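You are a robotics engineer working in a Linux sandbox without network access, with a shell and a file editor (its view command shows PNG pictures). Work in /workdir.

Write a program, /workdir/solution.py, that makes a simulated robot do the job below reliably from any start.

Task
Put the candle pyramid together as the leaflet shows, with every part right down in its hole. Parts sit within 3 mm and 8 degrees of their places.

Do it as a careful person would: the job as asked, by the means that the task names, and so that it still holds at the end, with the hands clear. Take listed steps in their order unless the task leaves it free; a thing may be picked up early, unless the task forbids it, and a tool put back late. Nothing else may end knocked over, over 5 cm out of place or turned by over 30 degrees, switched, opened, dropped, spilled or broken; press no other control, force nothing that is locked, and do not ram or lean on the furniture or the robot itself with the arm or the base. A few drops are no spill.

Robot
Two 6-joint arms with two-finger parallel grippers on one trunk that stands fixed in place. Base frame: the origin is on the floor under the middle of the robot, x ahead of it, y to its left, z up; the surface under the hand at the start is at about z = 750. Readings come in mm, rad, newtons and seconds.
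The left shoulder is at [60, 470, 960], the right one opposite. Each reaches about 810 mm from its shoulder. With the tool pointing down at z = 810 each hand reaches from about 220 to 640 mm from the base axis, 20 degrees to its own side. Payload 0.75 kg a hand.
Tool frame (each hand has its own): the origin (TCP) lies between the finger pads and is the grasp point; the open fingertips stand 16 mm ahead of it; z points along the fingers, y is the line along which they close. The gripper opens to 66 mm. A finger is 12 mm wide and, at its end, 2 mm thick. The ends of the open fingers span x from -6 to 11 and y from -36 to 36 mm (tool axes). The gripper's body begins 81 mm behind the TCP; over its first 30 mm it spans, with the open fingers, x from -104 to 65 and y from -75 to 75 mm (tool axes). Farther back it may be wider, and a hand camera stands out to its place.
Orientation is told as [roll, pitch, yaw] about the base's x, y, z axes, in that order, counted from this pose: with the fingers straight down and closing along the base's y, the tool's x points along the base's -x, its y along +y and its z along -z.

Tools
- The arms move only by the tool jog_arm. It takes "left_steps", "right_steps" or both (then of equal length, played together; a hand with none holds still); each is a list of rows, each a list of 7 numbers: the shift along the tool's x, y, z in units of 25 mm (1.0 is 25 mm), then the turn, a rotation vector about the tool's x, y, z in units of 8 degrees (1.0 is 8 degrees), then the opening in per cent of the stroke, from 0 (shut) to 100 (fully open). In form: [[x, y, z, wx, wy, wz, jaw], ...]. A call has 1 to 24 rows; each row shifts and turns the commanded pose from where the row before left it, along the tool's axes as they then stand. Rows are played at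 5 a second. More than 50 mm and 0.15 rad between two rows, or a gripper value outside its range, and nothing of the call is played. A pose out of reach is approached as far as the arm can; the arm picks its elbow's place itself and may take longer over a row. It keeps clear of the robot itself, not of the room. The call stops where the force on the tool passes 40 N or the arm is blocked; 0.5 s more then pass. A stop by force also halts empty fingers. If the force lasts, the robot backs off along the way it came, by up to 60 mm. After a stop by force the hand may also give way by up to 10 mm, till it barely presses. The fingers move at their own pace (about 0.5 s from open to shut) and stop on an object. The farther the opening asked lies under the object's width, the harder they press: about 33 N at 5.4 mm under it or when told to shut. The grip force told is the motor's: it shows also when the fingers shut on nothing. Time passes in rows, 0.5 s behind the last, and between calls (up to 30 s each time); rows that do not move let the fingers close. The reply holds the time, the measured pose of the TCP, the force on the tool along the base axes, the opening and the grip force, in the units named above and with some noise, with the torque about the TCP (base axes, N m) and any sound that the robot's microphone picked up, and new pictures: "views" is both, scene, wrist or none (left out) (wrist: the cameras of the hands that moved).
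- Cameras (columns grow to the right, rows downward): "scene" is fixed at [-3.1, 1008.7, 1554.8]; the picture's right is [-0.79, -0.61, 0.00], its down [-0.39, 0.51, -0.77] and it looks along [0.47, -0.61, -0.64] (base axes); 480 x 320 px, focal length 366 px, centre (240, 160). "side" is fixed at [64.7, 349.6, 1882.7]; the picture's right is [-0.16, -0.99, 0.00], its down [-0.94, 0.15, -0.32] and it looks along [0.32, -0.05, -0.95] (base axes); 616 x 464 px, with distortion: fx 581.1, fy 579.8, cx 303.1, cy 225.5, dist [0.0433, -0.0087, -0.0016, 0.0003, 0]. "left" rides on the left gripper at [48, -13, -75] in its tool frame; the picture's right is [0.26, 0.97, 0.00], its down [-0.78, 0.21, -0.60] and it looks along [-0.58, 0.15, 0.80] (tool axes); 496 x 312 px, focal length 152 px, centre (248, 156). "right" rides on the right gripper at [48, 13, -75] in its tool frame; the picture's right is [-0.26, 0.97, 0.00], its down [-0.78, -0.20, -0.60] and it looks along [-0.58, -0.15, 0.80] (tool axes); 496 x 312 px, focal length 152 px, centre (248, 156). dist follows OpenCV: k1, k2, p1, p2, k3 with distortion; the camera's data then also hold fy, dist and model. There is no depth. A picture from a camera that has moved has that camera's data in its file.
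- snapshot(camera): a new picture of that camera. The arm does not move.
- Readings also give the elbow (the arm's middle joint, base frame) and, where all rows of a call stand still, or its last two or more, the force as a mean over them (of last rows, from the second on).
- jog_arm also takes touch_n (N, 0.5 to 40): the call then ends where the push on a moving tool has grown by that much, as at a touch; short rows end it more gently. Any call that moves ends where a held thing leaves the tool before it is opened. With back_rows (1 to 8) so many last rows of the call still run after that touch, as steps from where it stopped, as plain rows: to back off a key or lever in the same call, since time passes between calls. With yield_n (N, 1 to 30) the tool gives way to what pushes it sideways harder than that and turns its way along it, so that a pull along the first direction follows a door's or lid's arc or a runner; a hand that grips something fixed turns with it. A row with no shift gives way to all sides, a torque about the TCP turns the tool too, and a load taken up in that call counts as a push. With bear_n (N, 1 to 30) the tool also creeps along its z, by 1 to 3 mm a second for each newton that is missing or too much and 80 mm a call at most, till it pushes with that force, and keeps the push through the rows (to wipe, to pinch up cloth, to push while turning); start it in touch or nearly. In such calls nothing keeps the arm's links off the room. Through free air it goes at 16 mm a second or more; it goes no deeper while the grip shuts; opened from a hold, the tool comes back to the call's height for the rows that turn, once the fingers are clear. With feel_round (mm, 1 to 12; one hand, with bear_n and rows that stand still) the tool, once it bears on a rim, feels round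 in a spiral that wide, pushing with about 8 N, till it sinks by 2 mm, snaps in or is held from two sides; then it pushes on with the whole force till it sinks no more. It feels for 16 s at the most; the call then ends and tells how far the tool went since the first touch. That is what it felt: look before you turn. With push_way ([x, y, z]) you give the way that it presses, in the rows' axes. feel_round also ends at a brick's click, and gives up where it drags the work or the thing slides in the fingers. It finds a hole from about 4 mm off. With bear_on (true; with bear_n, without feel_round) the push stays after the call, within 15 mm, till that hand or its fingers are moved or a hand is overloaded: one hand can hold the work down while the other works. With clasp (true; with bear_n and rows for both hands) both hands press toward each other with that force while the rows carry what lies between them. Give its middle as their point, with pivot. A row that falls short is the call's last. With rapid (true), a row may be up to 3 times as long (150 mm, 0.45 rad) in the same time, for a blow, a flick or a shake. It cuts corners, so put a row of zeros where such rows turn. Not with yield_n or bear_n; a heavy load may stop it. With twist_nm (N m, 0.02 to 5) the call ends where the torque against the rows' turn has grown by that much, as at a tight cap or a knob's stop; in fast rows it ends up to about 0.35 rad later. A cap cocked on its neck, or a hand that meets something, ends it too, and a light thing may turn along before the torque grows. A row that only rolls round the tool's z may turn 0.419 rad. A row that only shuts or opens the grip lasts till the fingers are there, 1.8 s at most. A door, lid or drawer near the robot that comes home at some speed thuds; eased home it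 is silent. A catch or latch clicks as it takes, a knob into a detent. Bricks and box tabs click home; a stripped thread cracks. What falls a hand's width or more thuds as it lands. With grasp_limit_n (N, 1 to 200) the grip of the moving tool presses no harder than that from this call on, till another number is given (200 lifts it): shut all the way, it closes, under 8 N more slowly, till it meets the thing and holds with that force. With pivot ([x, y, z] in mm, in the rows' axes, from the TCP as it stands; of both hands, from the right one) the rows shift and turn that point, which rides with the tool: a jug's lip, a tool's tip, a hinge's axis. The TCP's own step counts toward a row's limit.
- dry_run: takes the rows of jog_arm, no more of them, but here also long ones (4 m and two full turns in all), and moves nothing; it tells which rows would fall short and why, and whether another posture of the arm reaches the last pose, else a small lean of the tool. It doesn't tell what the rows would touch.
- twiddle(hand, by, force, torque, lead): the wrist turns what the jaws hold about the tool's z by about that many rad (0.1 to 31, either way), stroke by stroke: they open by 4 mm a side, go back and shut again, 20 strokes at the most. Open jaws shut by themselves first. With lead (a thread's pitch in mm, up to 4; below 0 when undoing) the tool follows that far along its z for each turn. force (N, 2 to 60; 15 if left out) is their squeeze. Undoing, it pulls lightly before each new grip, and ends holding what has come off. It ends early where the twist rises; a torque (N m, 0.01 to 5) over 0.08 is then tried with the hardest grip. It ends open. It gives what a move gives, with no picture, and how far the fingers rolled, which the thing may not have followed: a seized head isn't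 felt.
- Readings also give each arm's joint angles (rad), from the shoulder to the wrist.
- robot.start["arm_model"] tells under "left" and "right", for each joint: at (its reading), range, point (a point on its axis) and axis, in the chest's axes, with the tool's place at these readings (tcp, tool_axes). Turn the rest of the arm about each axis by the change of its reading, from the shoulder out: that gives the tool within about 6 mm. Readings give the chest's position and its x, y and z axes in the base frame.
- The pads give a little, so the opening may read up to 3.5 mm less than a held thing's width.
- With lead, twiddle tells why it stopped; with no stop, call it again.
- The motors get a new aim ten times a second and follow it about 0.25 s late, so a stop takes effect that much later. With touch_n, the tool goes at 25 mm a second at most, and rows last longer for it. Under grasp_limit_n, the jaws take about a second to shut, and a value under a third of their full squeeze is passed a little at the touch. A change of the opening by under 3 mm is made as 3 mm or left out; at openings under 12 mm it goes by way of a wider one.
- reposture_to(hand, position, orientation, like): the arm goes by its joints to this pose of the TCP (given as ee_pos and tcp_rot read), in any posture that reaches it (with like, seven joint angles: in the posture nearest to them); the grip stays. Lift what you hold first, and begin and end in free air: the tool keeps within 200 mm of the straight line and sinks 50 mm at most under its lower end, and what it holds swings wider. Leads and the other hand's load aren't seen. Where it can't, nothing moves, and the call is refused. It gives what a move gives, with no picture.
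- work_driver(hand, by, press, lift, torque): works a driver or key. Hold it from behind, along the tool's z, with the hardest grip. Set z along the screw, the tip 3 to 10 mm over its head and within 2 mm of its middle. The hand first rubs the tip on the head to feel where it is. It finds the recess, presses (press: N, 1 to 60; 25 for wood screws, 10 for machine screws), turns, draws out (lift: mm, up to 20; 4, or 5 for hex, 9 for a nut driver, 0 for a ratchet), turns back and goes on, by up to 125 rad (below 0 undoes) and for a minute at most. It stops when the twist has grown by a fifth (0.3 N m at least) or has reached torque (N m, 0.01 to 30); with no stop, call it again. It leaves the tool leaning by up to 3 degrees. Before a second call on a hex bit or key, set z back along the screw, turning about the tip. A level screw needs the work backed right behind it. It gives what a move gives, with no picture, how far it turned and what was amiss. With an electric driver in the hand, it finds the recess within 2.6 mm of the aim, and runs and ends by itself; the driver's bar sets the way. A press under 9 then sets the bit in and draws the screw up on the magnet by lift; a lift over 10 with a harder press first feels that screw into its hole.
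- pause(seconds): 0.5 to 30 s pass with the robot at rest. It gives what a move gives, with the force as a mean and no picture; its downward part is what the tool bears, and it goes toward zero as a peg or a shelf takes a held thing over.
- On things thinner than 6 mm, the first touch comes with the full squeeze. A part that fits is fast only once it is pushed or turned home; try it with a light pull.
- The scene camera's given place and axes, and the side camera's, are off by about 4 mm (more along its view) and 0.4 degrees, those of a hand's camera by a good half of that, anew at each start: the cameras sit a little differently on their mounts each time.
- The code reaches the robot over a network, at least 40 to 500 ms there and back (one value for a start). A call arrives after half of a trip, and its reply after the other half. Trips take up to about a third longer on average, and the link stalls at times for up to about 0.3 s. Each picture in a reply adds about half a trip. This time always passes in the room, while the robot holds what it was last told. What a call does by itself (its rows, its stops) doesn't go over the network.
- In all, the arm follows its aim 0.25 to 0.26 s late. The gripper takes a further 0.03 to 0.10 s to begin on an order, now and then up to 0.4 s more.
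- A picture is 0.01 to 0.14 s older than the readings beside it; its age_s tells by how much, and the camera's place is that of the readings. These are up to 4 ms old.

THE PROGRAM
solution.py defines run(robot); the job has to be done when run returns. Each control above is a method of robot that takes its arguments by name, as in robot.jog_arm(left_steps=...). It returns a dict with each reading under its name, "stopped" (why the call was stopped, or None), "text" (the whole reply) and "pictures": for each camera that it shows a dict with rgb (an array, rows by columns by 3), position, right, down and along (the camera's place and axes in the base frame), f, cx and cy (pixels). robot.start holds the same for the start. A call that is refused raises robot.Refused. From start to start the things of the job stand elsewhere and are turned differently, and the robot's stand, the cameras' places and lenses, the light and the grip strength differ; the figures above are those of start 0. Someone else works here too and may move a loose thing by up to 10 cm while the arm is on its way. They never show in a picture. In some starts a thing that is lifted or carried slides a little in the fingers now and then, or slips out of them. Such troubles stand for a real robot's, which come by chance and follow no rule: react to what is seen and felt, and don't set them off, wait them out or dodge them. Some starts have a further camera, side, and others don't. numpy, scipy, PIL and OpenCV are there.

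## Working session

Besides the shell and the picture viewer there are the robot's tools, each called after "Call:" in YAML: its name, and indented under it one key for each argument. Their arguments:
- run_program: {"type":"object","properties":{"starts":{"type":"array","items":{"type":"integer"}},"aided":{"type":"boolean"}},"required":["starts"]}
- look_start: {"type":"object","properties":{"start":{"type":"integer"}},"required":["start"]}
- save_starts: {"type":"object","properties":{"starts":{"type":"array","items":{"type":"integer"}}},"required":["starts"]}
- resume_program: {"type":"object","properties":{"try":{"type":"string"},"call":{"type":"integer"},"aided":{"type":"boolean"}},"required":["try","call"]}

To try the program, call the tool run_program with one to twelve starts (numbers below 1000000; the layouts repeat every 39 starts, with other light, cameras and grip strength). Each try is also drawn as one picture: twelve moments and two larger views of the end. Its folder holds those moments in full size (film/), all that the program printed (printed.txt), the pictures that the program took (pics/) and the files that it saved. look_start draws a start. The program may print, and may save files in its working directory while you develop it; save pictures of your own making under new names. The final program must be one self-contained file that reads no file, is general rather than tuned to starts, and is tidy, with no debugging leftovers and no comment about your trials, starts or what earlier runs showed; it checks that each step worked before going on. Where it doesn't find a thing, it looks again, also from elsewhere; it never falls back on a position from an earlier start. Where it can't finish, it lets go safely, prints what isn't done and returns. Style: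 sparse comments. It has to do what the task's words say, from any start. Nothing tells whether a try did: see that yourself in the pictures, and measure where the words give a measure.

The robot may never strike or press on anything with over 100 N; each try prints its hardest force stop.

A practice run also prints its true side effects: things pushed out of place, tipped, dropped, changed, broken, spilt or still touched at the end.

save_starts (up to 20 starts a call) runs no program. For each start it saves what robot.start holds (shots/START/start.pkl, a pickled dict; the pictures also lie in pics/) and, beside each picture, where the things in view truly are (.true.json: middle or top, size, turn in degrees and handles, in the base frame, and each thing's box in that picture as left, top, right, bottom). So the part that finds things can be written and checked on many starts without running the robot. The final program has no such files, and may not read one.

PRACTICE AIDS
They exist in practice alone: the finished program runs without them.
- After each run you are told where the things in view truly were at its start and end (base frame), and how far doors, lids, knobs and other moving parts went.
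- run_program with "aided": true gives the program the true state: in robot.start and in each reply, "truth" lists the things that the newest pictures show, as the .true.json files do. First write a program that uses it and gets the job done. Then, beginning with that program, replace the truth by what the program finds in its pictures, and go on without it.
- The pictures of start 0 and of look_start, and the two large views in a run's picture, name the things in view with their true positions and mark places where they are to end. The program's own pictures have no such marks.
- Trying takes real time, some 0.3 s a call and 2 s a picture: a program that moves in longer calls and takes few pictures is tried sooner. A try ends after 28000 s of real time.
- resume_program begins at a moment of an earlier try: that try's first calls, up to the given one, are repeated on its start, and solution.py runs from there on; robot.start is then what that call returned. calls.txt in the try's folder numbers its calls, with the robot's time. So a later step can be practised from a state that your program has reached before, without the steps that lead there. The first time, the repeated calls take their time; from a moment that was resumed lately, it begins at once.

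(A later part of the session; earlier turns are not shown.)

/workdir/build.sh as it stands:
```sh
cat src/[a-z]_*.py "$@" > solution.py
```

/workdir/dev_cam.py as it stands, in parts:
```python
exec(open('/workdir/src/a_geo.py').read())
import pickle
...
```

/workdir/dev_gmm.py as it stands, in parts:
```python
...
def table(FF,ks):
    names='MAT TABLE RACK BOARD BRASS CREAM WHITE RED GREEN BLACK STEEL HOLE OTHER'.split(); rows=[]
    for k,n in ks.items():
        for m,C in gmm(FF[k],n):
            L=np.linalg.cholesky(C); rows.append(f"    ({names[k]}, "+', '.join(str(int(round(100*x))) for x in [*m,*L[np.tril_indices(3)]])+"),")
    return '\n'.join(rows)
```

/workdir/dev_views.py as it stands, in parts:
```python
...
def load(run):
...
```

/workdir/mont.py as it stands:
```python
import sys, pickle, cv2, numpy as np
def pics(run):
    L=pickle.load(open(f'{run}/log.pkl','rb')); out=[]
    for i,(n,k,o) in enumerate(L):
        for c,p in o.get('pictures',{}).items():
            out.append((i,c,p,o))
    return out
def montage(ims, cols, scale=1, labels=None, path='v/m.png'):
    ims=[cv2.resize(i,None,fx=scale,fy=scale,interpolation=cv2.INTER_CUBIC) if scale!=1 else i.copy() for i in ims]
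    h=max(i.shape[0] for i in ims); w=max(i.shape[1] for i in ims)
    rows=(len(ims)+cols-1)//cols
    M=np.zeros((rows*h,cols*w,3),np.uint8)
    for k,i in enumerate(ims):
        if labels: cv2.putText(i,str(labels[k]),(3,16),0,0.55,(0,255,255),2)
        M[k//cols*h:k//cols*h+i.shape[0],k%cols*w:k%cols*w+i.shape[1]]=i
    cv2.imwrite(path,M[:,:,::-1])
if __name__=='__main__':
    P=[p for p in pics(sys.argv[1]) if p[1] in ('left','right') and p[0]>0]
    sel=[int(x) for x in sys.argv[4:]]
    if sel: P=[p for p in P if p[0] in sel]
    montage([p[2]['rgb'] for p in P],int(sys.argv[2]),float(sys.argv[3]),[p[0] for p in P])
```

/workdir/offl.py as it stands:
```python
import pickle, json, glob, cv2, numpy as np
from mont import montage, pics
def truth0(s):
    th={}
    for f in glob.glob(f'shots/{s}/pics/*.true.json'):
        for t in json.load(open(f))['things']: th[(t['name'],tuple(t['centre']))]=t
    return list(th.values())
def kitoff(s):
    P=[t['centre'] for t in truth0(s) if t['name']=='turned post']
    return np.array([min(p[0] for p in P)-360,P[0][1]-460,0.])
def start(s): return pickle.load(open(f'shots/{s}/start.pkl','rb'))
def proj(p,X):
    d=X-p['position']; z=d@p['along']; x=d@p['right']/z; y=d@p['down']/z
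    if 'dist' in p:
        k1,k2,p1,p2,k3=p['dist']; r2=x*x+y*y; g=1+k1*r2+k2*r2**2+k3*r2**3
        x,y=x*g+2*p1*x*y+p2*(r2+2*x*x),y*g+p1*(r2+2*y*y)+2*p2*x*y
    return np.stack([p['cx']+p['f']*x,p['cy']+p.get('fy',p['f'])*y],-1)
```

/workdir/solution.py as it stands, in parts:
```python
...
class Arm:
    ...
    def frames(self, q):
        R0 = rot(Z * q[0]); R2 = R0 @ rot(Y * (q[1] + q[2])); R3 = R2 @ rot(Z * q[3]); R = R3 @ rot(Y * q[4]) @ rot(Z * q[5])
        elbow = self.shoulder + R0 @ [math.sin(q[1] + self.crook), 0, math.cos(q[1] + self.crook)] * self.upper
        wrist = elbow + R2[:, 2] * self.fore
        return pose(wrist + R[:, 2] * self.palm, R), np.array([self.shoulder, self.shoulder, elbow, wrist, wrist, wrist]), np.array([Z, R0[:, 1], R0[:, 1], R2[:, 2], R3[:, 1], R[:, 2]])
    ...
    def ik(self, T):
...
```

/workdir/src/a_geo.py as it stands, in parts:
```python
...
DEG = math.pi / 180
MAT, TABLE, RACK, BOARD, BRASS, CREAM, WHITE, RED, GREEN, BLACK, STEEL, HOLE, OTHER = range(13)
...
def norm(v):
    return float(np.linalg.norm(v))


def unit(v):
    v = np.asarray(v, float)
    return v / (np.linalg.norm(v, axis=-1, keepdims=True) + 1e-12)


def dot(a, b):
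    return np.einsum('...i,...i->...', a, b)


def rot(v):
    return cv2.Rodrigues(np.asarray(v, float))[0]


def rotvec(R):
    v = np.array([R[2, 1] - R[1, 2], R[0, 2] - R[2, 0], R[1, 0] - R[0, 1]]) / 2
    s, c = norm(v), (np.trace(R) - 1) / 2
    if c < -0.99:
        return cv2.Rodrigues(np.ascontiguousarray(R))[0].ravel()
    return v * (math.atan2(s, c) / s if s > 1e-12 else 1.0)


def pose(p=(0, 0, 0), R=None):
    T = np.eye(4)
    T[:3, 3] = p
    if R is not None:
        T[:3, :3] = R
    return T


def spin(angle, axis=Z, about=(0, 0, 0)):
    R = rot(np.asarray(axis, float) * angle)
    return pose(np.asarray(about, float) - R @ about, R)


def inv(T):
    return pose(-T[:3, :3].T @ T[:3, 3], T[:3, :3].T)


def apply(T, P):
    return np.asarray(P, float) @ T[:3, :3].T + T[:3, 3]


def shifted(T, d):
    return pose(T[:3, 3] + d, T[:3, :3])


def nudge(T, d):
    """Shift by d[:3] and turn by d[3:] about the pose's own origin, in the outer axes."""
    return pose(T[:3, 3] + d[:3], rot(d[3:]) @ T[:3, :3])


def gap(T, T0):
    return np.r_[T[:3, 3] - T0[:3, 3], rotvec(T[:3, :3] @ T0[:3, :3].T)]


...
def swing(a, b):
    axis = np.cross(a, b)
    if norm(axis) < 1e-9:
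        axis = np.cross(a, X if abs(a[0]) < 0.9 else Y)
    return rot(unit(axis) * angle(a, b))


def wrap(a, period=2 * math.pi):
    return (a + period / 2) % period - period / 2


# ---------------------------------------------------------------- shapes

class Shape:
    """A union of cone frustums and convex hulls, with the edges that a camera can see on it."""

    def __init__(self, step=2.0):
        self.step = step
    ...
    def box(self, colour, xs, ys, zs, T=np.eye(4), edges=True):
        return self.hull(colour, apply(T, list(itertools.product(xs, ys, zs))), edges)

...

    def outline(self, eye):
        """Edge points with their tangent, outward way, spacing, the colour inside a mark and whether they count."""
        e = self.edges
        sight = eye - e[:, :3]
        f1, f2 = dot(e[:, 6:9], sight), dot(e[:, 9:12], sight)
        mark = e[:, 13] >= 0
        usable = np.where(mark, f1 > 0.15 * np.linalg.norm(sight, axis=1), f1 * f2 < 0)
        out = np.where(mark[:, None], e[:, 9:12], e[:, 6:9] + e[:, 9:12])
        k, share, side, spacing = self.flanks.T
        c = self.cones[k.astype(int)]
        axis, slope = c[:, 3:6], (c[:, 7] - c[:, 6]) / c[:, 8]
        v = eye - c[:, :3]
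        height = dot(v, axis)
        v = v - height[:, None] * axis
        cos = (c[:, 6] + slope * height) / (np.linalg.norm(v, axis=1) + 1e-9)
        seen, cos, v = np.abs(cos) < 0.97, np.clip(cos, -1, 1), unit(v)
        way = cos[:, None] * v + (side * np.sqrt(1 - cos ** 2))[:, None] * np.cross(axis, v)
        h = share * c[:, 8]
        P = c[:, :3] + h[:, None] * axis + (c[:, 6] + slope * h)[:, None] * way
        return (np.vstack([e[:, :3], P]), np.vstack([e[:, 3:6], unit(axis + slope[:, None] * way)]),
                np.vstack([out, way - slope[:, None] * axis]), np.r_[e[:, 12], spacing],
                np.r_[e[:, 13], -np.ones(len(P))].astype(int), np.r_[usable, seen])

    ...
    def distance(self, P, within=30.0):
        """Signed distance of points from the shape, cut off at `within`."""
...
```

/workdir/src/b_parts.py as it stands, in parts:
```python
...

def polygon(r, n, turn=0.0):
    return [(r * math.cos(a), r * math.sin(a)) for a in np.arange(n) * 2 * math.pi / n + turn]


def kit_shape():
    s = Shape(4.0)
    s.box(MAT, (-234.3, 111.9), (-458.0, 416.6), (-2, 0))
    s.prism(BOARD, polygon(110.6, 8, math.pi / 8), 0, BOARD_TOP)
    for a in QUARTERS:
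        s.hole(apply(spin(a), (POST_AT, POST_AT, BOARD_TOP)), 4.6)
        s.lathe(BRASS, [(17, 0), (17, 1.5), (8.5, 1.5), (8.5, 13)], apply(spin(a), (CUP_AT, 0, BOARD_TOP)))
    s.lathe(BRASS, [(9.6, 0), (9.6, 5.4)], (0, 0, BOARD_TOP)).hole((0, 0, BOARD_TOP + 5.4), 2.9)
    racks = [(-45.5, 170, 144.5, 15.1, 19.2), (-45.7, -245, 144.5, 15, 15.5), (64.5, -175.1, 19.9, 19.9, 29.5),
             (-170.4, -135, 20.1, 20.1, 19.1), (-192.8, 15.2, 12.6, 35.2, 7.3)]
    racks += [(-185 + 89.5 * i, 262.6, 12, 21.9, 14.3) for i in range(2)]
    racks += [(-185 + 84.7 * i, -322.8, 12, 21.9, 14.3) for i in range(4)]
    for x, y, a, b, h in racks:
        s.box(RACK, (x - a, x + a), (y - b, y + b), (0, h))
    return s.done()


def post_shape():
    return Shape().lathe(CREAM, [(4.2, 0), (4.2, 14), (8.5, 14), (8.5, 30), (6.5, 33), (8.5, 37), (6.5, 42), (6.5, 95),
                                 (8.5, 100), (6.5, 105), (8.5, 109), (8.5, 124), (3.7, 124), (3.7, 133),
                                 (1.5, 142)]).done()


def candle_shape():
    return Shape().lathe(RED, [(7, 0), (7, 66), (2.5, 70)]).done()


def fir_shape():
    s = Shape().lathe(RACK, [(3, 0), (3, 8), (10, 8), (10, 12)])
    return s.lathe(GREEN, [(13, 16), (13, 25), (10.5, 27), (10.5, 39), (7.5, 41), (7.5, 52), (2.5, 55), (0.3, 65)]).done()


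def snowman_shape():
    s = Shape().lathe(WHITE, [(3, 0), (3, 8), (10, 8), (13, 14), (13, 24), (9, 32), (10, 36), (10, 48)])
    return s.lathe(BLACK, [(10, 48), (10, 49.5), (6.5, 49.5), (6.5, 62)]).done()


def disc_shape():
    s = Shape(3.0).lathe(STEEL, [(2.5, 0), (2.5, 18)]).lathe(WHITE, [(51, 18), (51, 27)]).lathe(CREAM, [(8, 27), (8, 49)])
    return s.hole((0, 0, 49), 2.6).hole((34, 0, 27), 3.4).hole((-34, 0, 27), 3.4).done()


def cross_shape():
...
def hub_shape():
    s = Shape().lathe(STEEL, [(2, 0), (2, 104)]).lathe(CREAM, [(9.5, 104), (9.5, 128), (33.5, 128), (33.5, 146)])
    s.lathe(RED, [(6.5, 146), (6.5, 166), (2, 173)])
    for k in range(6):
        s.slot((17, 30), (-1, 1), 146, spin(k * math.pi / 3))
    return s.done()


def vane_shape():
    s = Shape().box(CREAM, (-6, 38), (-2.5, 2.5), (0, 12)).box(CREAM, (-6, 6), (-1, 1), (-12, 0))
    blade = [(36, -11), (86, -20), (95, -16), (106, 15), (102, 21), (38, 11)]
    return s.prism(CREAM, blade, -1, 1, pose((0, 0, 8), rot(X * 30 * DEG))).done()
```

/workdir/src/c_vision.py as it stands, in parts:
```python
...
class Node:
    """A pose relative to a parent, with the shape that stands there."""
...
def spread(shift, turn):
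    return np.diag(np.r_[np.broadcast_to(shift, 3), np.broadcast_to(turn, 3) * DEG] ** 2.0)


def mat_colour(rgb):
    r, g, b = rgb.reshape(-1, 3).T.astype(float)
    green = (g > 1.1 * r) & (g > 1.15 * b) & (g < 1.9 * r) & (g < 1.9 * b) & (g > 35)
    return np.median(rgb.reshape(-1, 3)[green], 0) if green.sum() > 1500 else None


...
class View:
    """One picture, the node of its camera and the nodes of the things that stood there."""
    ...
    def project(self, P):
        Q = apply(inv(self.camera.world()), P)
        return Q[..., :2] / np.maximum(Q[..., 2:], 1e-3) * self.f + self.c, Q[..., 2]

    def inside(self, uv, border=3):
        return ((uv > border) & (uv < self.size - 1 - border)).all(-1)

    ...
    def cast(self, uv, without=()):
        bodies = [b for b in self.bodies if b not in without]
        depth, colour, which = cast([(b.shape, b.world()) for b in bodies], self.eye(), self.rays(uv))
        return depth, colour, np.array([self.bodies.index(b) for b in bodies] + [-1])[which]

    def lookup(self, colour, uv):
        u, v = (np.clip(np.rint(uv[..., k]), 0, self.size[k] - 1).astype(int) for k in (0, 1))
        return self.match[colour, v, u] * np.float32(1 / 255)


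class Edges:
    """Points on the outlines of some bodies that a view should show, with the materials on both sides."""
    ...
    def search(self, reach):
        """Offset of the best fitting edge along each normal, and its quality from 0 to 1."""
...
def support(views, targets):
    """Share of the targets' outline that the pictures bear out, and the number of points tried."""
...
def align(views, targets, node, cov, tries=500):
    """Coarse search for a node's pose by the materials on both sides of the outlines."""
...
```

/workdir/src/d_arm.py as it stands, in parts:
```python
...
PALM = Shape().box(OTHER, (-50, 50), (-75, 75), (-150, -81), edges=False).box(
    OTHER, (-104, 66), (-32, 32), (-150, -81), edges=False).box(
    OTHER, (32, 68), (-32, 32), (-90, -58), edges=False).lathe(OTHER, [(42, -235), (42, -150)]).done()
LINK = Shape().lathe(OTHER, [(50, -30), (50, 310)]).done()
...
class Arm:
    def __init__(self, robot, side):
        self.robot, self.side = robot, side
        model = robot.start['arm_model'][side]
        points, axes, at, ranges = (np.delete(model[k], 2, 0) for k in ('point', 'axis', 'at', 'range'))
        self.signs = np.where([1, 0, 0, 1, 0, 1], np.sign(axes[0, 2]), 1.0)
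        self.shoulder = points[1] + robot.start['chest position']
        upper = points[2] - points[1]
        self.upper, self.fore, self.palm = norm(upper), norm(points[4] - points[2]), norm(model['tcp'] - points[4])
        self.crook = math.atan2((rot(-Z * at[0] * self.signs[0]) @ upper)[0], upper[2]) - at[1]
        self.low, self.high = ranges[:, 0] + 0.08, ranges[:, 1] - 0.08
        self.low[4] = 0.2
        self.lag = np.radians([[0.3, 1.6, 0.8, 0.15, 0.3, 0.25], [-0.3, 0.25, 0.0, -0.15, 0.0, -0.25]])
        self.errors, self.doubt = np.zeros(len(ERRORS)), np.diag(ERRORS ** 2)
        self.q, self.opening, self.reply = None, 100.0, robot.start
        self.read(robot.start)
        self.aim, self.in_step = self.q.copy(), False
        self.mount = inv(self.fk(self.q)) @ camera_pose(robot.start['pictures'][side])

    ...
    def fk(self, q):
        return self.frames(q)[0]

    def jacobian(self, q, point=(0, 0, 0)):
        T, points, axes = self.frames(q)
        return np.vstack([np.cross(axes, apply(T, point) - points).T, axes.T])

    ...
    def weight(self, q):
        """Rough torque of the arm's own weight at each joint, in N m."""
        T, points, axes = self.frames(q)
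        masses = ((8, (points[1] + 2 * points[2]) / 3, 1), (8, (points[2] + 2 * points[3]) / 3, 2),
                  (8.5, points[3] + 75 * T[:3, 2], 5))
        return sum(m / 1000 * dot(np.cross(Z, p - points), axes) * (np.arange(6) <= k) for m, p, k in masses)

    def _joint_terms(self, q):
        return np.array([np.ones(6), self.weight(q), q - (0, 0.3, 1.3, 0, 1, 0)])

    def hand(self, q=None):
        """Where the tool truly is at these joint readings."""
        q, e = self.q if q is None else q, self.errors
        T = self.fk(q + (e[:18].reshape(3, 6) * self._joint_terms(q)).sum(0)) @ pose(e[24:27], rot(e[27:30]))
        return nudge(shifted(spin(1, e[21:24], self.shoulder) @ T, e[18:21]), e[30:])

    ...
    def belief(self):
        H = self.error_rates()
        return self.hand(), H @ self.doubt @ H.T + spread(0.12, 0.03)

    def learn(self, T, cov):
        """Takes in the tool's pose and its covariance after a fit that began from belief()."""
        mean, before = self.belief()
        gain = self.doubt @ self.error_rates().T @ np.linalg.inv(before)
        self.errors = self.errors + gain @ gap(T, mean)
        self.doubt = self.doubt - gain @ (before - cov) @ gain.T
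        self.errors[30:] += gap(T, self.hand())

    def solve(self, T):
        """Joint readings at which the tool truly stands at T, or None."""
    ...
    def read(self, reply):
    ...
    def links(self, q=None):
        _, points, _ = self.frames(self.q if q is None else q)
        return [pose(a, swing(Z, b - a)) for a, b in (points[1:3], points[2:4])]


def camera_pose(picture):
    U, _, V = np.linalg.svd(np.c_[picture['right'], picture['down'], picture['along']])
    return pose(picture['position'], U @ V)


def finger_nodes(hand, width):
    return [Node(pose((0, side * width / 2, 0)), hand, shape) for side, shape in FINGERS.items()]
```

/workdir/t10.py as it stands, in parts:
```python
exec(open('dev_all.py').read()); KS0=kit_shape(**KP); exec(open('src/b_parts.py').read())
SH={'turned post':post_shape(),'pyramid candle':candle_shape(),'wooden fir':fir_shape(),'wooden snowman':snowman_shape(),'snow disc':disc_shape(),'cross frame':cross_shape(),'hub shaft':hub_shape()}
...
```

```bash
cd /workdir; cat > src/e_cell.py <<'E'


# ---------------------------------------------------------------- the robot in its room

MAT_HEIGHT = 762.0
KIT = kit_shape()
ROOM = Shape().box(TABLE, (-265, 135), (-560, 520), (-30, -2), edges=False).box(
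    OTHER, (0, 6), (-232, 197), (0, 300), pose((127, 0, -2), rot(Y * 22 * DEG)), edges=False).done()


class Trouble(Exception):
    pass


class Part:
    def __init__(self, kind, T, cov):
        self.kind, self.node, self.cov = kind, Node(T, None, kind.shape), cov
        self.arm = self.seat = None

    def world(self):
        return self.node.T if self.arm is None else self.arm.hand() @ self.node.T

    def hang(self, arm, T):
        self.arm, self.node = arm, Node(T, None, self.kind.shape)


class Cell:
    def __init__(self, robot):
        self.robot, self.parts, self.views, self.mats = robot, [], [], {}
        self.left, self.right = self.arms = Arm(robot, 'left'), Arm(robot, 'right')
        self.kit, self.room = Node(np.eye(4), None, KIT), Node(np.eye(4), None, ROOM)
        self.fixed = {name: Node(camera_pose(p)) for name, p in robot.start['pictures'].items()
                      if name not in ('left', 'right')}

    def call(self, name, **arguments):
        reply = getattr(self.robot, name)(**arguments)
        if 'left_ee_pos' in reply:
            for arm in self.arms:
                arm.read(reply)
        return reply

    def play(self, arm, aims, **options):
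        """Sends a row for each aim, given as joint angles. Tells whether all were played."""
        rows, T = [], arm.fk(arm.aim)
        for aim in aims:
            step = inv(T) @ arm.fk(aim)
            count = 1 + int(max(norm(step[:3, 3]) / 46, norm(rotvec(step[:3, :3])) / 0.135))
            for k in range(1, count + 1):
                step = inv(T) @ arm.fk(arm.aim + (aim - arm.aim) * k / count)
                rows.append([*(step[:3, 3] / 25).tolist(), *(rotvec(step[:3, :3]) / (8 * DEG)).tolist(), arm.opening])
                T = T @ step
            arm.aim = aim
        for k in range(0, len(rows), 24):
            reply = self.call('jog_arm', **{arm.side + '_steps': rows[k:k + 24]}, **options)
            if reply['stopped'] or 'out of reach' in reply['text']:
                print('stopped:', reply['stopped'] or 'out of reach')
                arm.in_step = False
                return False
        return True

    def resync(self, arm):
        """Sets the commanded pose, which is unknown at first and after a stop, to where the arm rests."""
        aim = arm.q - arm.lags(arm.q).mean(0)
        T = arm.fk(aim)
        R = T[:3, :3] @ np.diag([-1.0, 1, -1])
        turn = [math.atan2(R[2, 1], R[2, 2]), -math.asin(R[2, 0]), math.atan2(R[1, 0], R[0, 0])]
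        self.call('reposture_to', hand=arm.side, position=T[:3, 3].tolist(), orientation=turn,
                  like=np.insert(aim * arm.signs, 2, 0).tolist())
        arm.aim, arm.in_step = aim, True

    def follow(self, arm, path, **options):
        """Takes the joints through these readings, leading each by its friction, and leaves them slack there."""
        if not arm.in_step:
            self.resync(arm)
        aims, last, way = [], arm.q, np.zeros(6)
        for q in path:
            moving = np.abs(q - last) > 0.05 * DEG
            way, last = np.where(moving, np.sign(q - last), way), np.where(moving, q, last)
            down, up = arm.lags(q)
            aims.append(q - (down + up) / 2 + way * (down - up) / 2)
        far = np.abs(path[-1] - arm.q) > 1.5 * DEG
        done = self.play(arm, aims + [aims[-1], path[-1] - (down + up) / 2], **options)
        if done and np.abs(arm.q - path[-1]).max() < 1.2 * DEG:
            arm.lag += 0.2 * np.array([way < 0, way > 0]) * far * (arm.q - path[-1])
        return done

    def settle(self, arm, goal, tolerance, point=(0, 0, 0), tries=8):
        """Frees the sticking joints with short kicks till a point on the tool is near where it belongs."""
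        for _ in range(tries):
            J = arm.jacobian(goal, point)
            miss = goal - arm.q
            if norm(J[:3] @ miss) < tolerance and norm(J[3:] @ miss) < 0.8 * DEG * max(tolerance, 0.6):
                return True
            weights = np.array([1, 1, 1, 35, 35, 35.0])
            lever = np.linalg.norm(J * weights[:, None], axis=0)
            best = min((np.array(c, bool) for c in itertools.product((0, 1), repeat=6) if 0 < sum(c) <= 5),
                       key=lambda c: self._remainder(J * weights[:, None], miss, c)[1] ** 2 + 0.07 * c.sum()
                       + ((lever * c * 0.04 * DEG) ** 2).sum())
            step = self._remainder(J * weights[:, None], miss, best)[0]
            down, up = arm.lags(arm.q)
            rest, way = arm.q - (down + up) / 2, np.sign(step)
            kick = way * ((down - up) / 2 + np.minimum(np.abs(step), 0.15 * DEG) + 0.1 * DEG) + step
            if not self.play(arm, [rest + kick, rest + kick, rest + step]):
                return False
        return False

    @staticmethod
    def _remainder(J, miss, chosen):
        step = np.zeros(6)
        A = J[:, chosen]
        step[chosen] = np.linalg.solve(A.T @ A + 100 * np.eye(chosen.sum()), A.T @ J @ miss)
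        return step, norm(J @ (miss - step))

    def grip(self, arm, width, **options):
        arm.opening = float(np.clip(width / 0.66, 0, 100))
        self.call('jog_arm', **{arm.side + '_steps': [[0] * 6 + [arm.opening]] * 3}, **options)

    def mat(self, name, picture):
        if name not in self.mats:
            colour = mat_colour(picture['rgb'])
            if colour is None:
                return next(iter(self.mats.values()), np.array([85.0, 115, 85]))
            self.mats[name] = colour
        return self.mats[name]

    def calibrate(self):
        """Finds how each hand camera sits, from its view of the fingers at several openings."""
        cameras, views = [Node(arm.mount, Node(np.eye(4))) for arm in self.arms], ([], [])
        for opening in (22, 55, 100):
            rows = [[0] * 6 + [opening]] * 4
            pictures = self.call('jog_arm', left_steps=rows, right_steps=rows, views='wrist')['pictures']
            for arm, camera, seen in zip(self.arms, cameras, views):
                picture, fingers = pictures[arm.side], finger_nodes(camera.parent, arm.width)
                seen.append(View(picture, camera, self.mat(arm.side, picture), fingers, camera.parent))
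        for arm, camera, seen in zip(self.arms, cameras, views):
            fingers = [b for view in seen for b in view.bodies]
            align(seen, fingers, camera, spread(2.5, 0.1))
            fit(seen, fingers, {camera: (arm.mount, spread(2.5, 0.12))}, ROUGH[1:] + FINE)
            arm.mount = camera.T

    def stage(self):
        """Fresh nodes for the hands as they stand, and all that a camera may see."""
        bodies = [self.kit, self.room]
        for arm in self.arms:
            arm.node = Node(arm.hand())
            bodies += finger_nodes(arm.node, arm.width) + [Node(T, None, LINK) for T in arm.links()]
            arm.body = Node(np.eye(4), arm.node, PALM)
            bodies.append(arm.body)
        for part in self.parts:
            if part.arm:
                part.node = Node(part.node.T, part.arm.node, part.kind.shape)
            bodies.append(part.node)
        return bodies

    def find_kit(self, views):
        """Matches the kit's plan against the fixed cameras' pictures, laid flat on the table."""
        cell, half = 5.0, 110
        x, y = np.mgrid[-400:1400:cell, -900:1300:cell]
        floor = np.stack([x, y, np.full(x.shape, MAT_HEIGHT)], -1)
        green, brown = np.zeros((2, *x.shape), np.float32)
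        for view in views:
            uv, depth = view.project(floor)
            seen = view.inside(uv) & (depth > 0)
            mat, wood = view.lookup(MAT, uv), np.maximum(view.lookup(RACK, uv), view.lookup(BOARD, uv))
            green += seen * (mat - 0.7 * view.lookup(TABLE, uv))
            brown += seen * wood
        u, v = np.mgrid[-half:half + 1, -half:half + 1] * cell
        eye = np.array([0, 0, 2e4])
        plan = KIT.cast(eye, unit(np.stack([u, v, 0 * u], -1).reshape(-1, 3) - eye))[1].reshape(u.shape)
        rim = cv2.dilate((plan != OTHER).astype(np.uint8), np.ones((13, 13))) & (plan == OTHER)
        plans = (plan == MAT) - 2.0 * rim, 3.0 * ((plan == RACK) | (plan == BOARD))
        best = -np.inf
        for turn in range(0, 360, 3):
            warp = cv2.getRotationMatrix2D((half, half), turn, 1)
            score = sum(cv2.matchTemplate(seen, cv2.warpAffine(p.astype(np.float32), warp, p.shape), cv2.TM_CCORR)
                        for seen, p in zip((green, brown), plans))
            if score.max() > best:
                best, (i, j) = score.max(), np.unravel_index(score.argmax(), score.shape)
                self.kit.T = pose(floor[i + half, j + half], rot(Z * turn * DEG))
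        cov = spread((10, 10, 0.01), (0.01, 0.01, 2))
        align(views, [self.kit], self.kit, cov)
        priors = {self.kit: (self.kit.T, cov), **{v.camera: (v.camera.T, spread(5, 0.5)) for v in views}}
        fit(views, [self.kit], priors, ROUGH + FINE)
        self.room.T = self.kit.T
        return support(views, [self.kit])[0] > 0.4

    def overview(self):
        pictures = {name: self.call('snapshot', camera=name)['pictures'][name] for name in self.fixed}
        bodies = self.stage()
        return [View(p, self.fixed[name], self.mat(name, p), list(bodies)) for name, p in pictures.items()]

    def look(self, *arms):
        """Takes these hands' pictures and finds where each hand truly is against the kit."""
        rows = {arm.side + '_steps': [[0] * 6 + [arm.opening]] for arm in arms}
        pictures = self.call('jog_arm', views='wrist', **rows)['pictures']
        bodies, views = self.stage(), []
        for arm in arms:
            picture, camera = pictures[arm.side], Node(arm.mount, arm.node)
            view = View(picture, camera, self.mat(arm.side, picture), [b for b in bodies if b is not arm.body], arm.node)
            view.sure = self.locate(arm, view)
            views.append(view)
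        self.views = self.views[-40:] + [view for view in views if view.sure]
        return views

    def locate(self, arm, view):
        mean, cov = arm.belief()
        vague = np.trace(cov[3:, 3:]) > (1.2 * DEG) ** 2
        for attempt in range(3):
            arm.node.T = mean
            if vague or attempt:
                align([view], [self.kit], arm.node, cov if vague else cov + spread(5, 0.7) * attempt ** 2, 900)
            found = fit([view], [self.kit], {arm.node: (mean, cov)}, ROUGH[1:] + FINE)[arm.node]
            view.score, count = support([view], [self.kit])
            if view.score > 0.55 and count > 40:
                arm.learn(arm.node.T, found)
                return True
        arm.node.T = mean
        return False
E
python3 - <<'E'
s=open('/workdir/src/d_arm.py').read()
s=s.replace('''    def _joint_terms(self, q):''','''    def lags(self, q):
        """How far each joint rests from its aim after it has turned down, and up."""
        return self.lag * np.clip(np.abs(self.weight(q)) / (1, 6.5, 4.2, 1, 1, 1), (1, 0.3, 0.6, 1, 1, 1), (1, 2, 2, 1, 1, 1))

    def _joint_terms(self, q):''')
s=s.replace("self.q, self.opening, self.reply = None, 100.0, robot.start","self.q, self.opening, self.node, self.body = None, 100.0, None, None")
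open('/workdir/src/d_arm.py','w').write(s)
E
cat > dev_log.py <<'E'


import pickle as _pk, time as _tm
class _Rec:
    def __init__(s, robot):
        s._r, s.start, s.Refused, s._f, s.n = robot, robot.start, robot.Refused, open('rec.pkl', 'wb'), 0
        s._put('start', {}, robot.start)
    def _put(s, name, k, o):
        if isinstance(o, dict) and o.get('pictures'):
            o = dict(o, pictures={c: dict(p, rgb=cv2.imencode('.png', p['rgb'])[1]) for c, p in o['pictures'].items()})
        _pk.dump((name, k, o), s._f); s._f.flush()
    def __getattr__(s, name):
        def f(**k):
            s.n += 1
            try: o = getattr(s._r, name)(**k)
            except s.Refused as e: s._put(name, k, str(e)); raise
            s._put(name, k, o); return o
        return f
_run = run
def run(robot):
    _run(robot if hasattr(robot, 'replay') else _Rec(robot))
E
cat > dev.py <<'E'
import glob, pickle, sys, time, os
exec(compile(''.join(open(f).read() for f in sorted(glob.glob('/workdir/src/?_*.py'))),'all.py','exec'))
import offl
from mont import montage
np.set_printoptions(suppress=True,linewidth=200,precision=2)
def rec(run):
    f=open(f'{run}/rec.pkl','rb'); out=[]
    try:
        while 1: out.append(pickle.load(f))
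    except EOFError: return out
def dec(o):
    if isinstance(o,dict) and o.get('pictures'): o=dict(o,pictures={c:dict(p,rgb=cv2.imdecode(p['rgb'],1)) if p['rgb'].ndim<3 else p for c,p in o['pictures'].items()})
    return o
def draw(view,targets=None,sc=2,crop=None,dots=True):
    im=cv2.resize((255*(view.rgb/255.)**0.8).astype(np.uint8),None,fx=sc,fy=sc,interpolation=cv2.INTER_CUBIC)
    e=Edges(view,[b for b in view.bodies if b.shape not in (ROOM,LINK,PALM)] if targets is None else targets)
    if len(e.uv) and dots:
        r,q=e.search(2)
        for uv,a,b in zip(e.uv,r,q):
            u,v=np.round((uv+0.5)*sc-0.5).astype(int); im[v-(sc>1.5):v+1,u-(sc>1.5):u+1]=(0,255,255) if abs(a)<.9 and b>.25 else (255,0,255)
    if crop: im=im[int(crop[1]*sc):int(crop[3]*sc),int(crop[0]*sc):int(crop[2]*sc)].copy()
    return im
E
cat > t11.py <<'E'
exec(open('dev.py').read())
ims=[];bad=[]
for s in range(39):
  for side in (1,0):
    class R:
        start=offl.start(s)
        def snapshot(camera): return R.start
    if not side: del R.start['pictures']['side']
    c=Cell(R); t=time.time(); V=c.overview(); ok=c.find_kit(V); t=time.time()-t
    g=gap(c.kit.T,pose(offl.kitoff(s)+(525,290,762))); out=f'{s} {ok} {support(V,[c.kit])[0]:.2f} {g[[0,1,5]]*[1,1,57.3]}'
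    print(out,end=' | ' if side or s%2==0 else '\n')
    if side and s<2:
        for a in c.arms:
            b=c.stage(); p=R.start['pictures'][a.side]; v=View(p,Node(a.mount,a.node),c.mat(a.side,p),[x for x in b if x is not a.body],a.node); c.locate(a,v); V.append(v)
        ims+=[draw(v,sc=496/v.rgb.shape[1])[:330] for v in V]
print(t); montage(ims,4)
E
python3 t11.py
```

```text
0 True 0.77 [ 1.25  1.96 -0.02] | 0 True 0.79 [-1.79  5.85 -0.07] | 1 True 0.79 [-0.14 -0.09  0.03] | 1 True 0.71 [0.31 8.54 0.18]
2 True 0.81 [ 1.51  0.91 -0.07] | 2 True 0.84 [ 2.82 -2.25 -0.26] | 3 True 0.76 [-1.03  1.89 -0.07] | 3 True 0.68 [-0.68  8.19  0.07]
4 True 0.84 [ 2.31 -2.07  0.06] | 4 True 0.86 [ 4.28  0.07 -0.04] | 5 True 0.78 [-7.53 -2.27 -0.18] | 5 True 0.78 [-0.58  1.76  0.03]
6 True 0.78 [-4.47 -1.76  0.05] | 6 True 0.81 [-0.17  1.91  0.18] | 7 True 0.80 [-1.69 -0.82 -0.09] | 7 True 0.80 [-2.45  1.05 -0.33]
8 True 0.79 [-2.89 -0.79 -0.08] | 8 True 0.81 [3.75 4.97 0.36] | 9 True 0.84 [-3.22 -7.25  0.19] | 9 True 0.85 [ 4.62 -0.3  -0.43]
10 True 0.84 [-5.82 -5.74  0.18] | 10 True 0.83 [-7.01 -5.76 -0.  ] | 11 True 0.78 [-2.81  6.67 -0.2 ] | 11 True 0.76 [-3.68 13.33 -0.12]
12 True 0.81 [-5.9  -0.74 -0.22] | 12 True 0.75 [3.98 0.26 0.02] | 13 True 0.83 [-1.13 -3.63 -0.17] | 13 True 0.85 [ 0.98 -8.12 -0.27]
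14 True 0.78 [-3.41  1.27 -0.28] | 14 True 0.73 [-0.11  8.02 -0.12] | 15 True 0.80 [-4.9   5.07 -0.2 ] | 15 True 0.79 [-1.99 10.4  -0.15]
16 True 0.81 [-3.23 -1.21  0.11] | 16 True 0.77 [7.2  2.99 0.51] | 17 True 0.79 [-4.16 -1.74 -0.17] | 17 True 0.73 [-5.98 -3.82 -0.39]
18 True 0.82 [-2.89  0.59  0.1 ] | 18 True 0.81 [-0.59  4.62 -0.26] | 19 True 0.80 [-6.61 -5.46  0.01] | 19 True 0.80 [-9.16  2.97 -0.59]
20 True 0.83 [ 3.1  -2.1   0.02] | 20 True 0.84 [ -0.67 -11.48   0.43] | 21 True 0.82 [-5.23  3.29 -0.2 ] | 21 True 0.75 [-8.42  9.77 -0.29]
22 True 0.82 [-1.46 -1.31 -0.31] | 22 True 0.85 [ 5.88 -0.8  -0.15] | 23 True 0.84 [-7.27  0.26  0.02] | 23 True 0.84 [-9.39 -1.76  0.08]
24 True 0.74 [-4.04  1.77 -0.18] | 24 True 0.68 [-2.    7.95 -0.14] | 25 True 0.80 [-5.22 -5.02 -0.37] | 25 True 0.85 [-1.96 -3.48 -0.38]
26 True 0.82 [ 1.09  0.55 -0.02] | 26 True 0.78 [1.44 9.5  0.02] | 27 True 0.82 [-8.62 -6.32 -0.01] | 27 True 0.81 [-6.62 -5.35 -0.1 ]
28 True 0.79 [ 0.74 -1.45 -0.19] | 28 True 0.80 [10.76  4.43  0.25] | 29 True 0.81 [-6.58  0.94 -0.11] | 29 True 0.81 [-3.7   2.94 -0.06]
30 True 0.80 [-8.93 -4.43  0.51] | 30 True 0.83 [-5.23 -2.53  0.46] | 31 True 0.78 [-3.92  1.85 -0.03] | 31 True 0.75 [ 2.62  4.91 -0.  ]
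32 True 0.84 [-5.31 -2.84 -0.13] | 32 True 0.77 [-5.35  0.82 -0.19] | 33 True 0.81 [-2.94  3.25 -0.14] | 33 True 0.76 [-1.25 13.56  0.07]
34 True 0.81 [-7.53 -3.44  0.05] | 34 True 0.77 [-9.19 -3.17  0.04] | 35 True 0.81 [-0.52 -3.21 -0.18] | 35 True 0.83 [-0.58 -2.79 -0.34]
36 True 0.75 [-2.57  1.86 -0.07] | 36 True 0.74 [-1.22  1.25 -0.07] | 37 True 0.86 [-1.89 -0.38 -0.11] | 37 True 0.86 [-2.83 -3.62  0.1 ]
38 True 0.80 [-4.02  4.03 -0.27] | 38 True 0.81 [ 4.14 10.5  -0.01] | 0.7987143993377686
```

View /workdir/v/m.png

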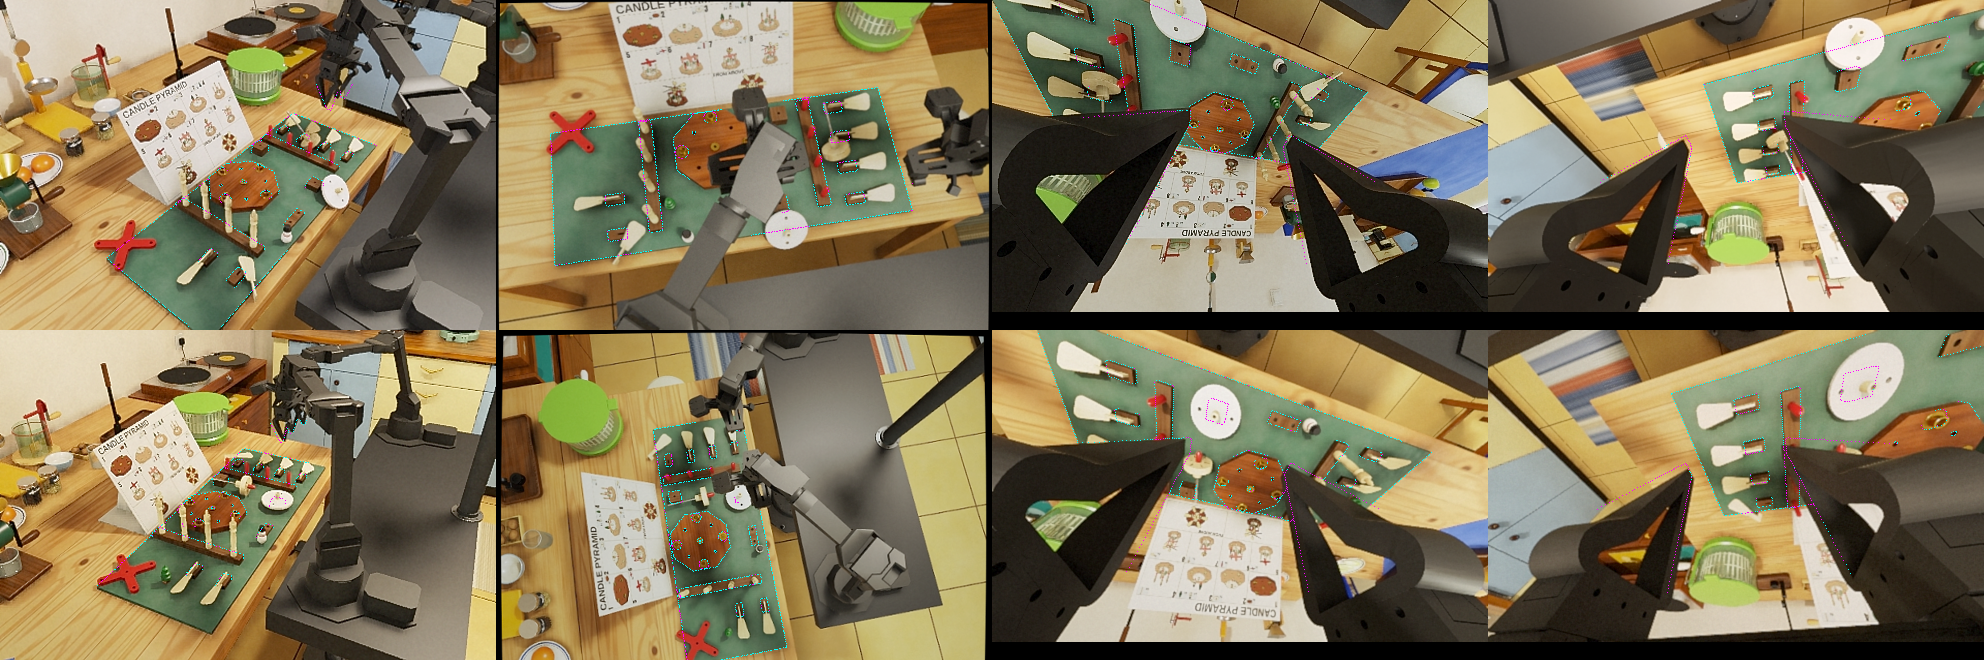

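```bash
cd /workdir; python3 - <<'E'
s=open('src/a_geo.py').read()
s=s.replace('''    def outline(self, eye):''','''    def surface(self, spacing):
        """Points spread over the shape's skin, and their colours."""
        found = []
        for *at, _, _, _, r0, r1, h, colour in self.cones:
            profile = np.array([(0, 0), (r0, 0), (r1, h), (0, h)])
            for a, b in zip(profile, profile[1:]):
                for r, z in np.linspace(a, b, 2 + int(norm(b - a) / spacing)):
                    ring = np.array(polygon(r, 3 + int(6.3 * r / spacing)))
                    found.append(np.c_[ring + at[:2], np.tile((at[2] + z, colour), (len(ring), 1))])
        for _, points, colour in self.hulls:
            for a, b, c in points[ConvexHull(points).simplices]:
                n = 1 + int(max(norm(b - a), norm(c - a), norm(c - b)) / spacing)
                u, v = np.nonzero(np.add.outer(np.arange(n + 1), np.arange(n + 1)) <= n)
                found.append(np.c_[a + np.outer(u / n, b - a) + np.outer(v / n, c - a), np.full(len(u), colour)])
        found = np.vstack(found)
        found = found[np.argsort(-np.linalg.norm(found[:, :3] - self.middle, axis=1))]
        found = found[np.unique(np.floor(found[:, :3] / spacing), axis=0, return_index=True)[1]]
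        found = found[self.distance(found[:, :3], 1.0) > -0.3]
        return found[:, :3], found[:, 3].astype(int)

    def outline(self, eye):''')
s=s.replace('''# ---------------------------------------------------------------- shapes
''','''# ---------------------------------------------------------------- shapes

def polygon(r, n, turn=0.0):
    return [(r * math.cos(a), r * math.sin(a)) for a in np.arange(n) * 2 * math.pi / n + turn]

''')
open('src/a_geo.py','w').write(s)
s=open('src/b_parts.py').read()
i=s.index('def polygon'); j=s.index('def kit_shape')
s=s[:i]+s[j:]
s+='''

class Kind:
    def __init__(self, name, shape, count):
        self.name, self.shape, self.count = name, shape, count
        self.points, self.colours = shape.surface(4.0)


DISC, FIR, SNOWMAN = Kind('snow disc', disc_shape(), 1), Kind('fir', fir_shape(), 1), Kind('snowman', snowman_shape(), 1)
POST, CROSS, CANDLE = Kind('post', post_shape(), 4), Kind('cross frame', cross_shape(), 1), Kind('candle', candle_shape(), 4)
HUB, VANE = Kind('hub shaft', hub_shape(), 1), Kind('vane', vane_shape(), 6)
'''
open('src/b_parts.py','w').write(s)
E
cat > src/f_paths.py <<'E'


# ---------------------------------------------------------------- keeping clear

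def finger_cloud():
    fine, coarse = FINGERS[1].surface(3.5)[0], FINGERS[1].surface(8.0)[0]
    return np.vstack([fine[fine[:, 2] > -5], coarse[coarse[:, 2] <= -5]])


FINGER_CLOUD, PALM_CLOUD = finger_cloud(), PALM.surface(14.0)[0]


def finger_points(width):
    one = FINGER_CLOUD + (0, width / 2, 0)
    return np.vstack([one, one * (1, -1, 1)])


class Sweep:
    """How far a hand, with what it holds, keeps from everything else."""

    def __init__(self, cell, arm, width, held=None, ignore=(), extra=(), alone=False):
        self.arm = arm
        self.points = np.vstack([finger_points(width), PALM_CLOUD])
        self.margins = np.interp(self.points[:, 2], (-90, -50, 0, 18), (7, 3.5, 1.5, 0.5))
        if held is not None:
            self.points = np.vstack([self.points, held])
            self.margins = np.r_[self.margins, np.zeros(len(held))]
        self.floor = cell.kit.T[2, 3]
        bodies = [(KIT, cell.kit.T), (ROOM, cell.room.T), *extra]
        bodies += [(p.kind.shape, p.world()) for p in cell.parts if p not in ignore and p.arm is not arm
                   and not (alone and p.arm)]
        if not alone:
            other = cell.other(arm)
            bodies += hand_bodies(other, other.q, other.width)
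        self.bodies = [(shape, inv(T), apply(T, shape.middle)) for shape, T in bodies]

    def room(self, q, T=None, enough=10.0):
        P = apply(self.arm.hand(q) if T is None else T, self.points)
        elbow, wrist = self.arm.frames(q)[1][2:4]
        P, margins = np.vstack([P, np.linspace(elbow, wrist, 8)]), np.r_[self.margins, np.full(8, 50)]
        least = min(enough, (P[:, 2] - self.floor - margins).min())
        for shape, back, middle in self.bodies:
            if least < -4:
                break
            near = dot(P - middle, P - middle) < (shape.radius + margins + least) ** 2
            if near.any():
                reach = margins[near].max() + least + 1
                least = min(least, (shape.distance(apply(back, P[near]), reach) - margins[near]).min())
        return least

    def passes(self, a, b, need, slack):
        """Whether the straight way in joint space keeps `need` mm clear; less is asked near the given tight postures."""
        lever, s = np.array([700, 700, 600, 330, 330, 110.0]), 0.0
        length = norm((b - a) * lever) + 1e-6
        while s < 1:
            q = a + (b - a) * s
            wanted = min([need] + [room - 1 + 0.08 * norm((q - at) * lever) for at, room in slack])
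            room = self.room(q, enough=45.0)
            if room < wanted:
                return False
            s += max(room - wanted / 2, 8) / length
        return True


def hand_bodies(arm, q, width):
    T = arm.hand(q)
    return [(PALM, T), *((s, T @ pose((0, side * width / 2, 0))) for side, s in FINGERS.items()),
            *((LINK, link) for link in arm.links(q))]


def sweep_now(cell, arm, ignore=()):
    held = [apply(p.node.T, p.kind.points) for p in cell.parts if p.arm is arm]
    return Sweep(cell, arm, arm.width if held else arm.opening * 0.66, held[0] if held else None, ignore)


def route(sweep, start, goal):
    """Joint postures from start to goal that keep clear, by way of lifted ones where need be."""
    arm = sweep.arm
    slack = [(q, sweep.room(q, enough=30.0)) for q in (start, goal)]

    def lifted(q, height, tries=0):
        T = arm.hand(q)
        inward = unit((arm.shoulder - T[:3, 3]) * (1, 1, 0))
        for share in (0, 0.3, 0.7):
            up = arm.solve(shifted(T, (Z + inward * share) * height))
            if up is not None and np.abs(up - q).max() < 1.2:
                break
        else:
            up = q - np.eye(6)[1] * height / 450
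        return np.clip(up + RNG.normal(size=6) * (1, 1, 1, 1, 1, 0) * min(tries / 150, 0.3), arm.low, arm.high)

    ways = [[], *([lifted(start, h), lifted(goal, h)] for h in (40, 80, 130, 190))]
    ways = itertools.chain(ways, ([lifted(q, h, n * (h > 60)) for q, h in zip(
        (start, start, goal, goal), RNG.uniform((20, 70, 70, 20), (60, 260, 260, 60)))] for n in range(120)))
    for n, way in enumerate(ways):
        way = [start, *way, goal]
        if all(sweep.passes(a, b, 22 if n < 40 else 12, slack) for a, b in zip(way, way[1:])):
            return way
    raise Trouble('no clear way for the %s arm' % arm.side)


def travel(cell, arm, goal, ignore=()):
    for _ in range(3):
        way, path = route(sweep_now(cell, arm, ignore), arm.q, goal), []
        for a, b in zip(way, way[1:]):
            count = 2 + int(max(norm(arm.fk(a)[:3, 3] - arm.fk(b)[:3, 3]) / 26, np.abs(b - a).max() / 0.085))
            path += [a + (b - a) * (0.5 * s + 1.5 * s * s - s ** 3) for s in np.arange(1, count + 1) / count]
        if cell.follow(arm, path):
            return
    raise Trouble('the %s arm is held up' % arm.side)


def line(arm, goal, step):
    """Joint postures along the straight way of the tool from where it is."""
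    start = arm.hand()
    d = gap(goal, start)
    count = 1 + int(max(norm(d[:3]), norm(d[3:]) * 200) / step)
    path = [arm.solve(nudge(start, d * k / count)) for k in range(1, count + 1)]
    if any(q is None for q in path) or np.abs(np.diff([arm.q, *path], axis=0)).max() > 0.7:
        raise Trouble('out of the reach of the %s arm' % arm.side)
    return path


def slide(cell, arm, goal, step=8.0, tolerance=None, point=(0, 0, 0), **options):
    path = line(arm, goal, step)
    done = cell.follow(arm, path, **options)
    if done and tolerance:
        cell.settle(arm, path[-1], tolerance, point)
    return done


def tool(heading, tilt=0.0, roll=0.0):
    """Fingers down, then tipped by `tilt` toward `heading`; the camera is on the near side unless rolled."""
    return rot(Z * heading) @ rot(-Y * tilt) @ np.diag([-1.0, 1, -1]) @ rot(Z * roll)


def vantage(cell, arm, target, distance, cost, sees=None, **options):
    """A clear posture from which the hand's camera has the target in the open upper half of its picture."""
    sweep, found = Sweep(cell, arm, arm.width, **options), []
    heading = math.atan2(*(target - arm.shoulder)[1::-1])
    for turn, slope, far, (u, v) in itertools.product(
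            np.radians([0, -15, 15, -30, 30, -50, 50, -75, 75]), np.radians([5, 15, 25, 35, 45, 55, 65, 80]),
            distance * np.array([1, 1.3, 1.7, 2.3]), ((0, -0.3), (0, -0.6))):
        sight = rot(Z * (heading + turn)) @ (math.cos(slope), 0, -math.sin(slope))
        ray = arm.mount[:3, :3] @ unit((u, v, 1))
        R = tool(heading + turn, math.pi / 2 - slope - math.atan2(-ray[0], ray[2]))
        R = swing(R @ ray, sight) @ R
        T = pose(target - far * sight - R @ arm.mount[:3, 3], R)
        if arm.ik(T) is not None:
            found.append((cost(sight, far) + 0.2 * abs(turn) - 0.2 * v, len(found), T))
    for _, _, T in sorted(found):
        q = arm.solve(T)
        if q is not None and sweep.room(q, T, 25.0) >= 25 and (sees is None or sees(apply(T, arm.mount[:3, 3]))):
            return q
    return None
E
python3 - <<'E'
s=open('/workdir/src/e_cell.py').read()
s=s.replace('''    def call(self, name''','''    def other(self, arm):
        return self.right if arm is self.left else self.left

    def call(self, name''')
open('/workdir/src/e_cell.py','w').write(s)
E
cat > dev_truth.py <<'E'


def truth_parts(cell, truth):
    th = truth if isinstance(truth, list) else truth['things']
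    P = [t['centre'] for t in th if t['name'] == 'turned post']
    K = cell.kit.T @ inv(pose((min(p[0] for p in P) + 165, P[0][1] - 170, 762)))
    for t in th:
        kind = next(k for k in (DISC, FIR, SNOWMAN, POST, CROSS, CANDLE, HUB, VANE) if k.name in t['name'])
        T = pose([*t['centre'][:2], t['foot_top_z'][0]], rot(Z * t['yaw'] * DEG))
        if kind is VANE: T = pose(t['centre'], rot(Z * t['yaw'] * DEG) @ rot(Y * 4 * DEG)) @ pose((-50, 0, -3))
        cell.parts.append(Part(kind, K @ T, spread(1, 1)))
E
cat > x3.py <<'E'


def run(robot):
    c = Cell(robot); L, R = c.arms
    c.calibrate(); c.find_kit(c.overview()); c.look(L, R); truth_parts(c, robot.start['truth'])
    K = c.kit.T; log = []
    def note(tag, views): log.append((tag, robot.n, [(a.hand(), a.mount, a.width) for a in c.arms], [p.node.T for p in c.parts if p.arm], K)); _pk.dump(log, open('notes.pkl', 'wb'))
    for p, y, t in (((-150, 100, 250), -30, 0), ((-120, 200, 220), 0, 25), ((-60, -30, 260), -40, 15)):
        travel(c, L, L.solve(pose(apply(K, p), tool(y * DEG, t * DEG)))); print(c.look(L)[0].score)
    for p, y, t in (((-150, -380, 250), 30, 0), ((-120, -330, 220), 60, 25)):
        travel(c, R, R.solve(pose(apply(K, p), tool(y * DEG, t * DEG)))); print(c.look(R)[0].score)
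    show = apply(K, (-110, -130, 240))
    for kind, h, tilt, w, mid in ((POST, 112, 15, 17, 20), (CANDLE, 52, 15, 14, 20), (FIR, 40, 15, 21, 22), (SNOWMAN, 50, 15, 20, 22), (VANE, 20, 0, 5, 0), (DISC, 47, 10, 16, 15), (HUB, 166, 25, 13, 20), (CROSS, 19.5, 0, 48, 5)):
        part = min((p for p in c.parts if p.kind is kind), key=lambda p: norm(p.world()[:3, 3] - L.shoulder))
        if kind is HUB: tilt = 35
        def goal():
            W = part.world(); hd = math.atan2(*(W[:3, 3] - L.shoulder)[1::-1]); own = math.atan2(W[1, 0], W[0, 0])
            if kind is VANE: return W @ pose((14, 0, h), tool(0))
            if kind is CROSS: hd += wrap(own - hd, math.pi / 2)
            return pose(apply(W, (0, 0, h)), tool(hd, tilt * DEG))
        c.grip(L, min(66, w + 22))
        for d in (60, 28):
            T = goal() @ pose((0, 0, -d))
            if d == 60: travel(c, L, L.solve(T))
            else: slide(c, L, T, tolerance=1.0)
            v = c.look(L); fit(c.views[-2:], [part.node], {part.node: (part.node.T, spread(1, 0.7))}); print(kind.name, v[0].score, support(v, [part.node]))
        n = robot.n; slide(c, L, goal(), tolerance=0.6); print('settle calls', robot.n - n, gap(L.hand(), goal())[:3].round(2))
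        c.grip(L, 0); v = c.look(L); print('width', L.width, L.reply['left_finger_force']); note(kind.name + ' shut', v)
        home = L.hand(); part.hang(L, inv(home) @ part.world())
        slide(c, L, shifted(home, Z * 45)); v = c.look(L); note(kind.name + ' lifted', v)
        q = vantage(c, R, show, 135, lambda s, d: abs(s[2] + 0.15) * 3 + d / 100, alone=True)
        travel(c, R, q)
        for turn, tilt2, m in ((0, 0, mid), (1, 0, mid), (0, 25, mid)) + (((0, 0, 120),) if kind in (POST, HUB) else ()):
            hd = math.atan2(*(show - L.shoulder)[1::-1])
            T = pose((0, 0, 0), tool(hd, (tilt + 5) * DEG, turn * 1.0)); T = spin(tilt2 * DEG, rot(Z * hd) @ -X) @ T
            T[:3, 3] = show - (T @ part.node.T @ (20 * (kind is VANE), 0, m, 1))[:3]
            try: travel(c, L, L.solve(T))
            except Exception as e: print('skip', e); continue
            v = c.look(L, R); note(kind.name + ' shown', v)
        travel(c, L, L.solve(shifted(home, Z * 45))); c.look(L)
        slide(c, L, shifted(home, Z * (28 if kind in (HUB,) else 17)), tolerance=0.5); c.look(L)
        n = robot.n; slide(c, L, shifted(home, Z * (28 if kind in (HUB,) else 17)), tolerance=0.4); print('settle calls', robot.n - n)
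        slide(c, L, shifted(home, -Z * 0.5), step=4); print('back', gap(L.hand(), home)[:3].round(1), L.reply['left_force']); note(kind.name + ' back', c.look(L))
        part.hang(None, part.world()); c.grip(L, min(66, w + 22))
        slide(c, L, L.hand() @ pose((0, 0, -50))); note(kind.name + ' left', c.look(L))
    print(np.degrees(L.lag).round(2))
E
sh build.sh dev_truth.py x3.py dev_log.py; python3 -c "
import time;t=time.time();exec(open('solution.py').read());print(time.time()-t,len(FINGER_CLOUD),len(PALM_CLOUD),len(POST.points),len(DISC.points))"
```

```text
0.47945070266723633 273 578 445 1214
```

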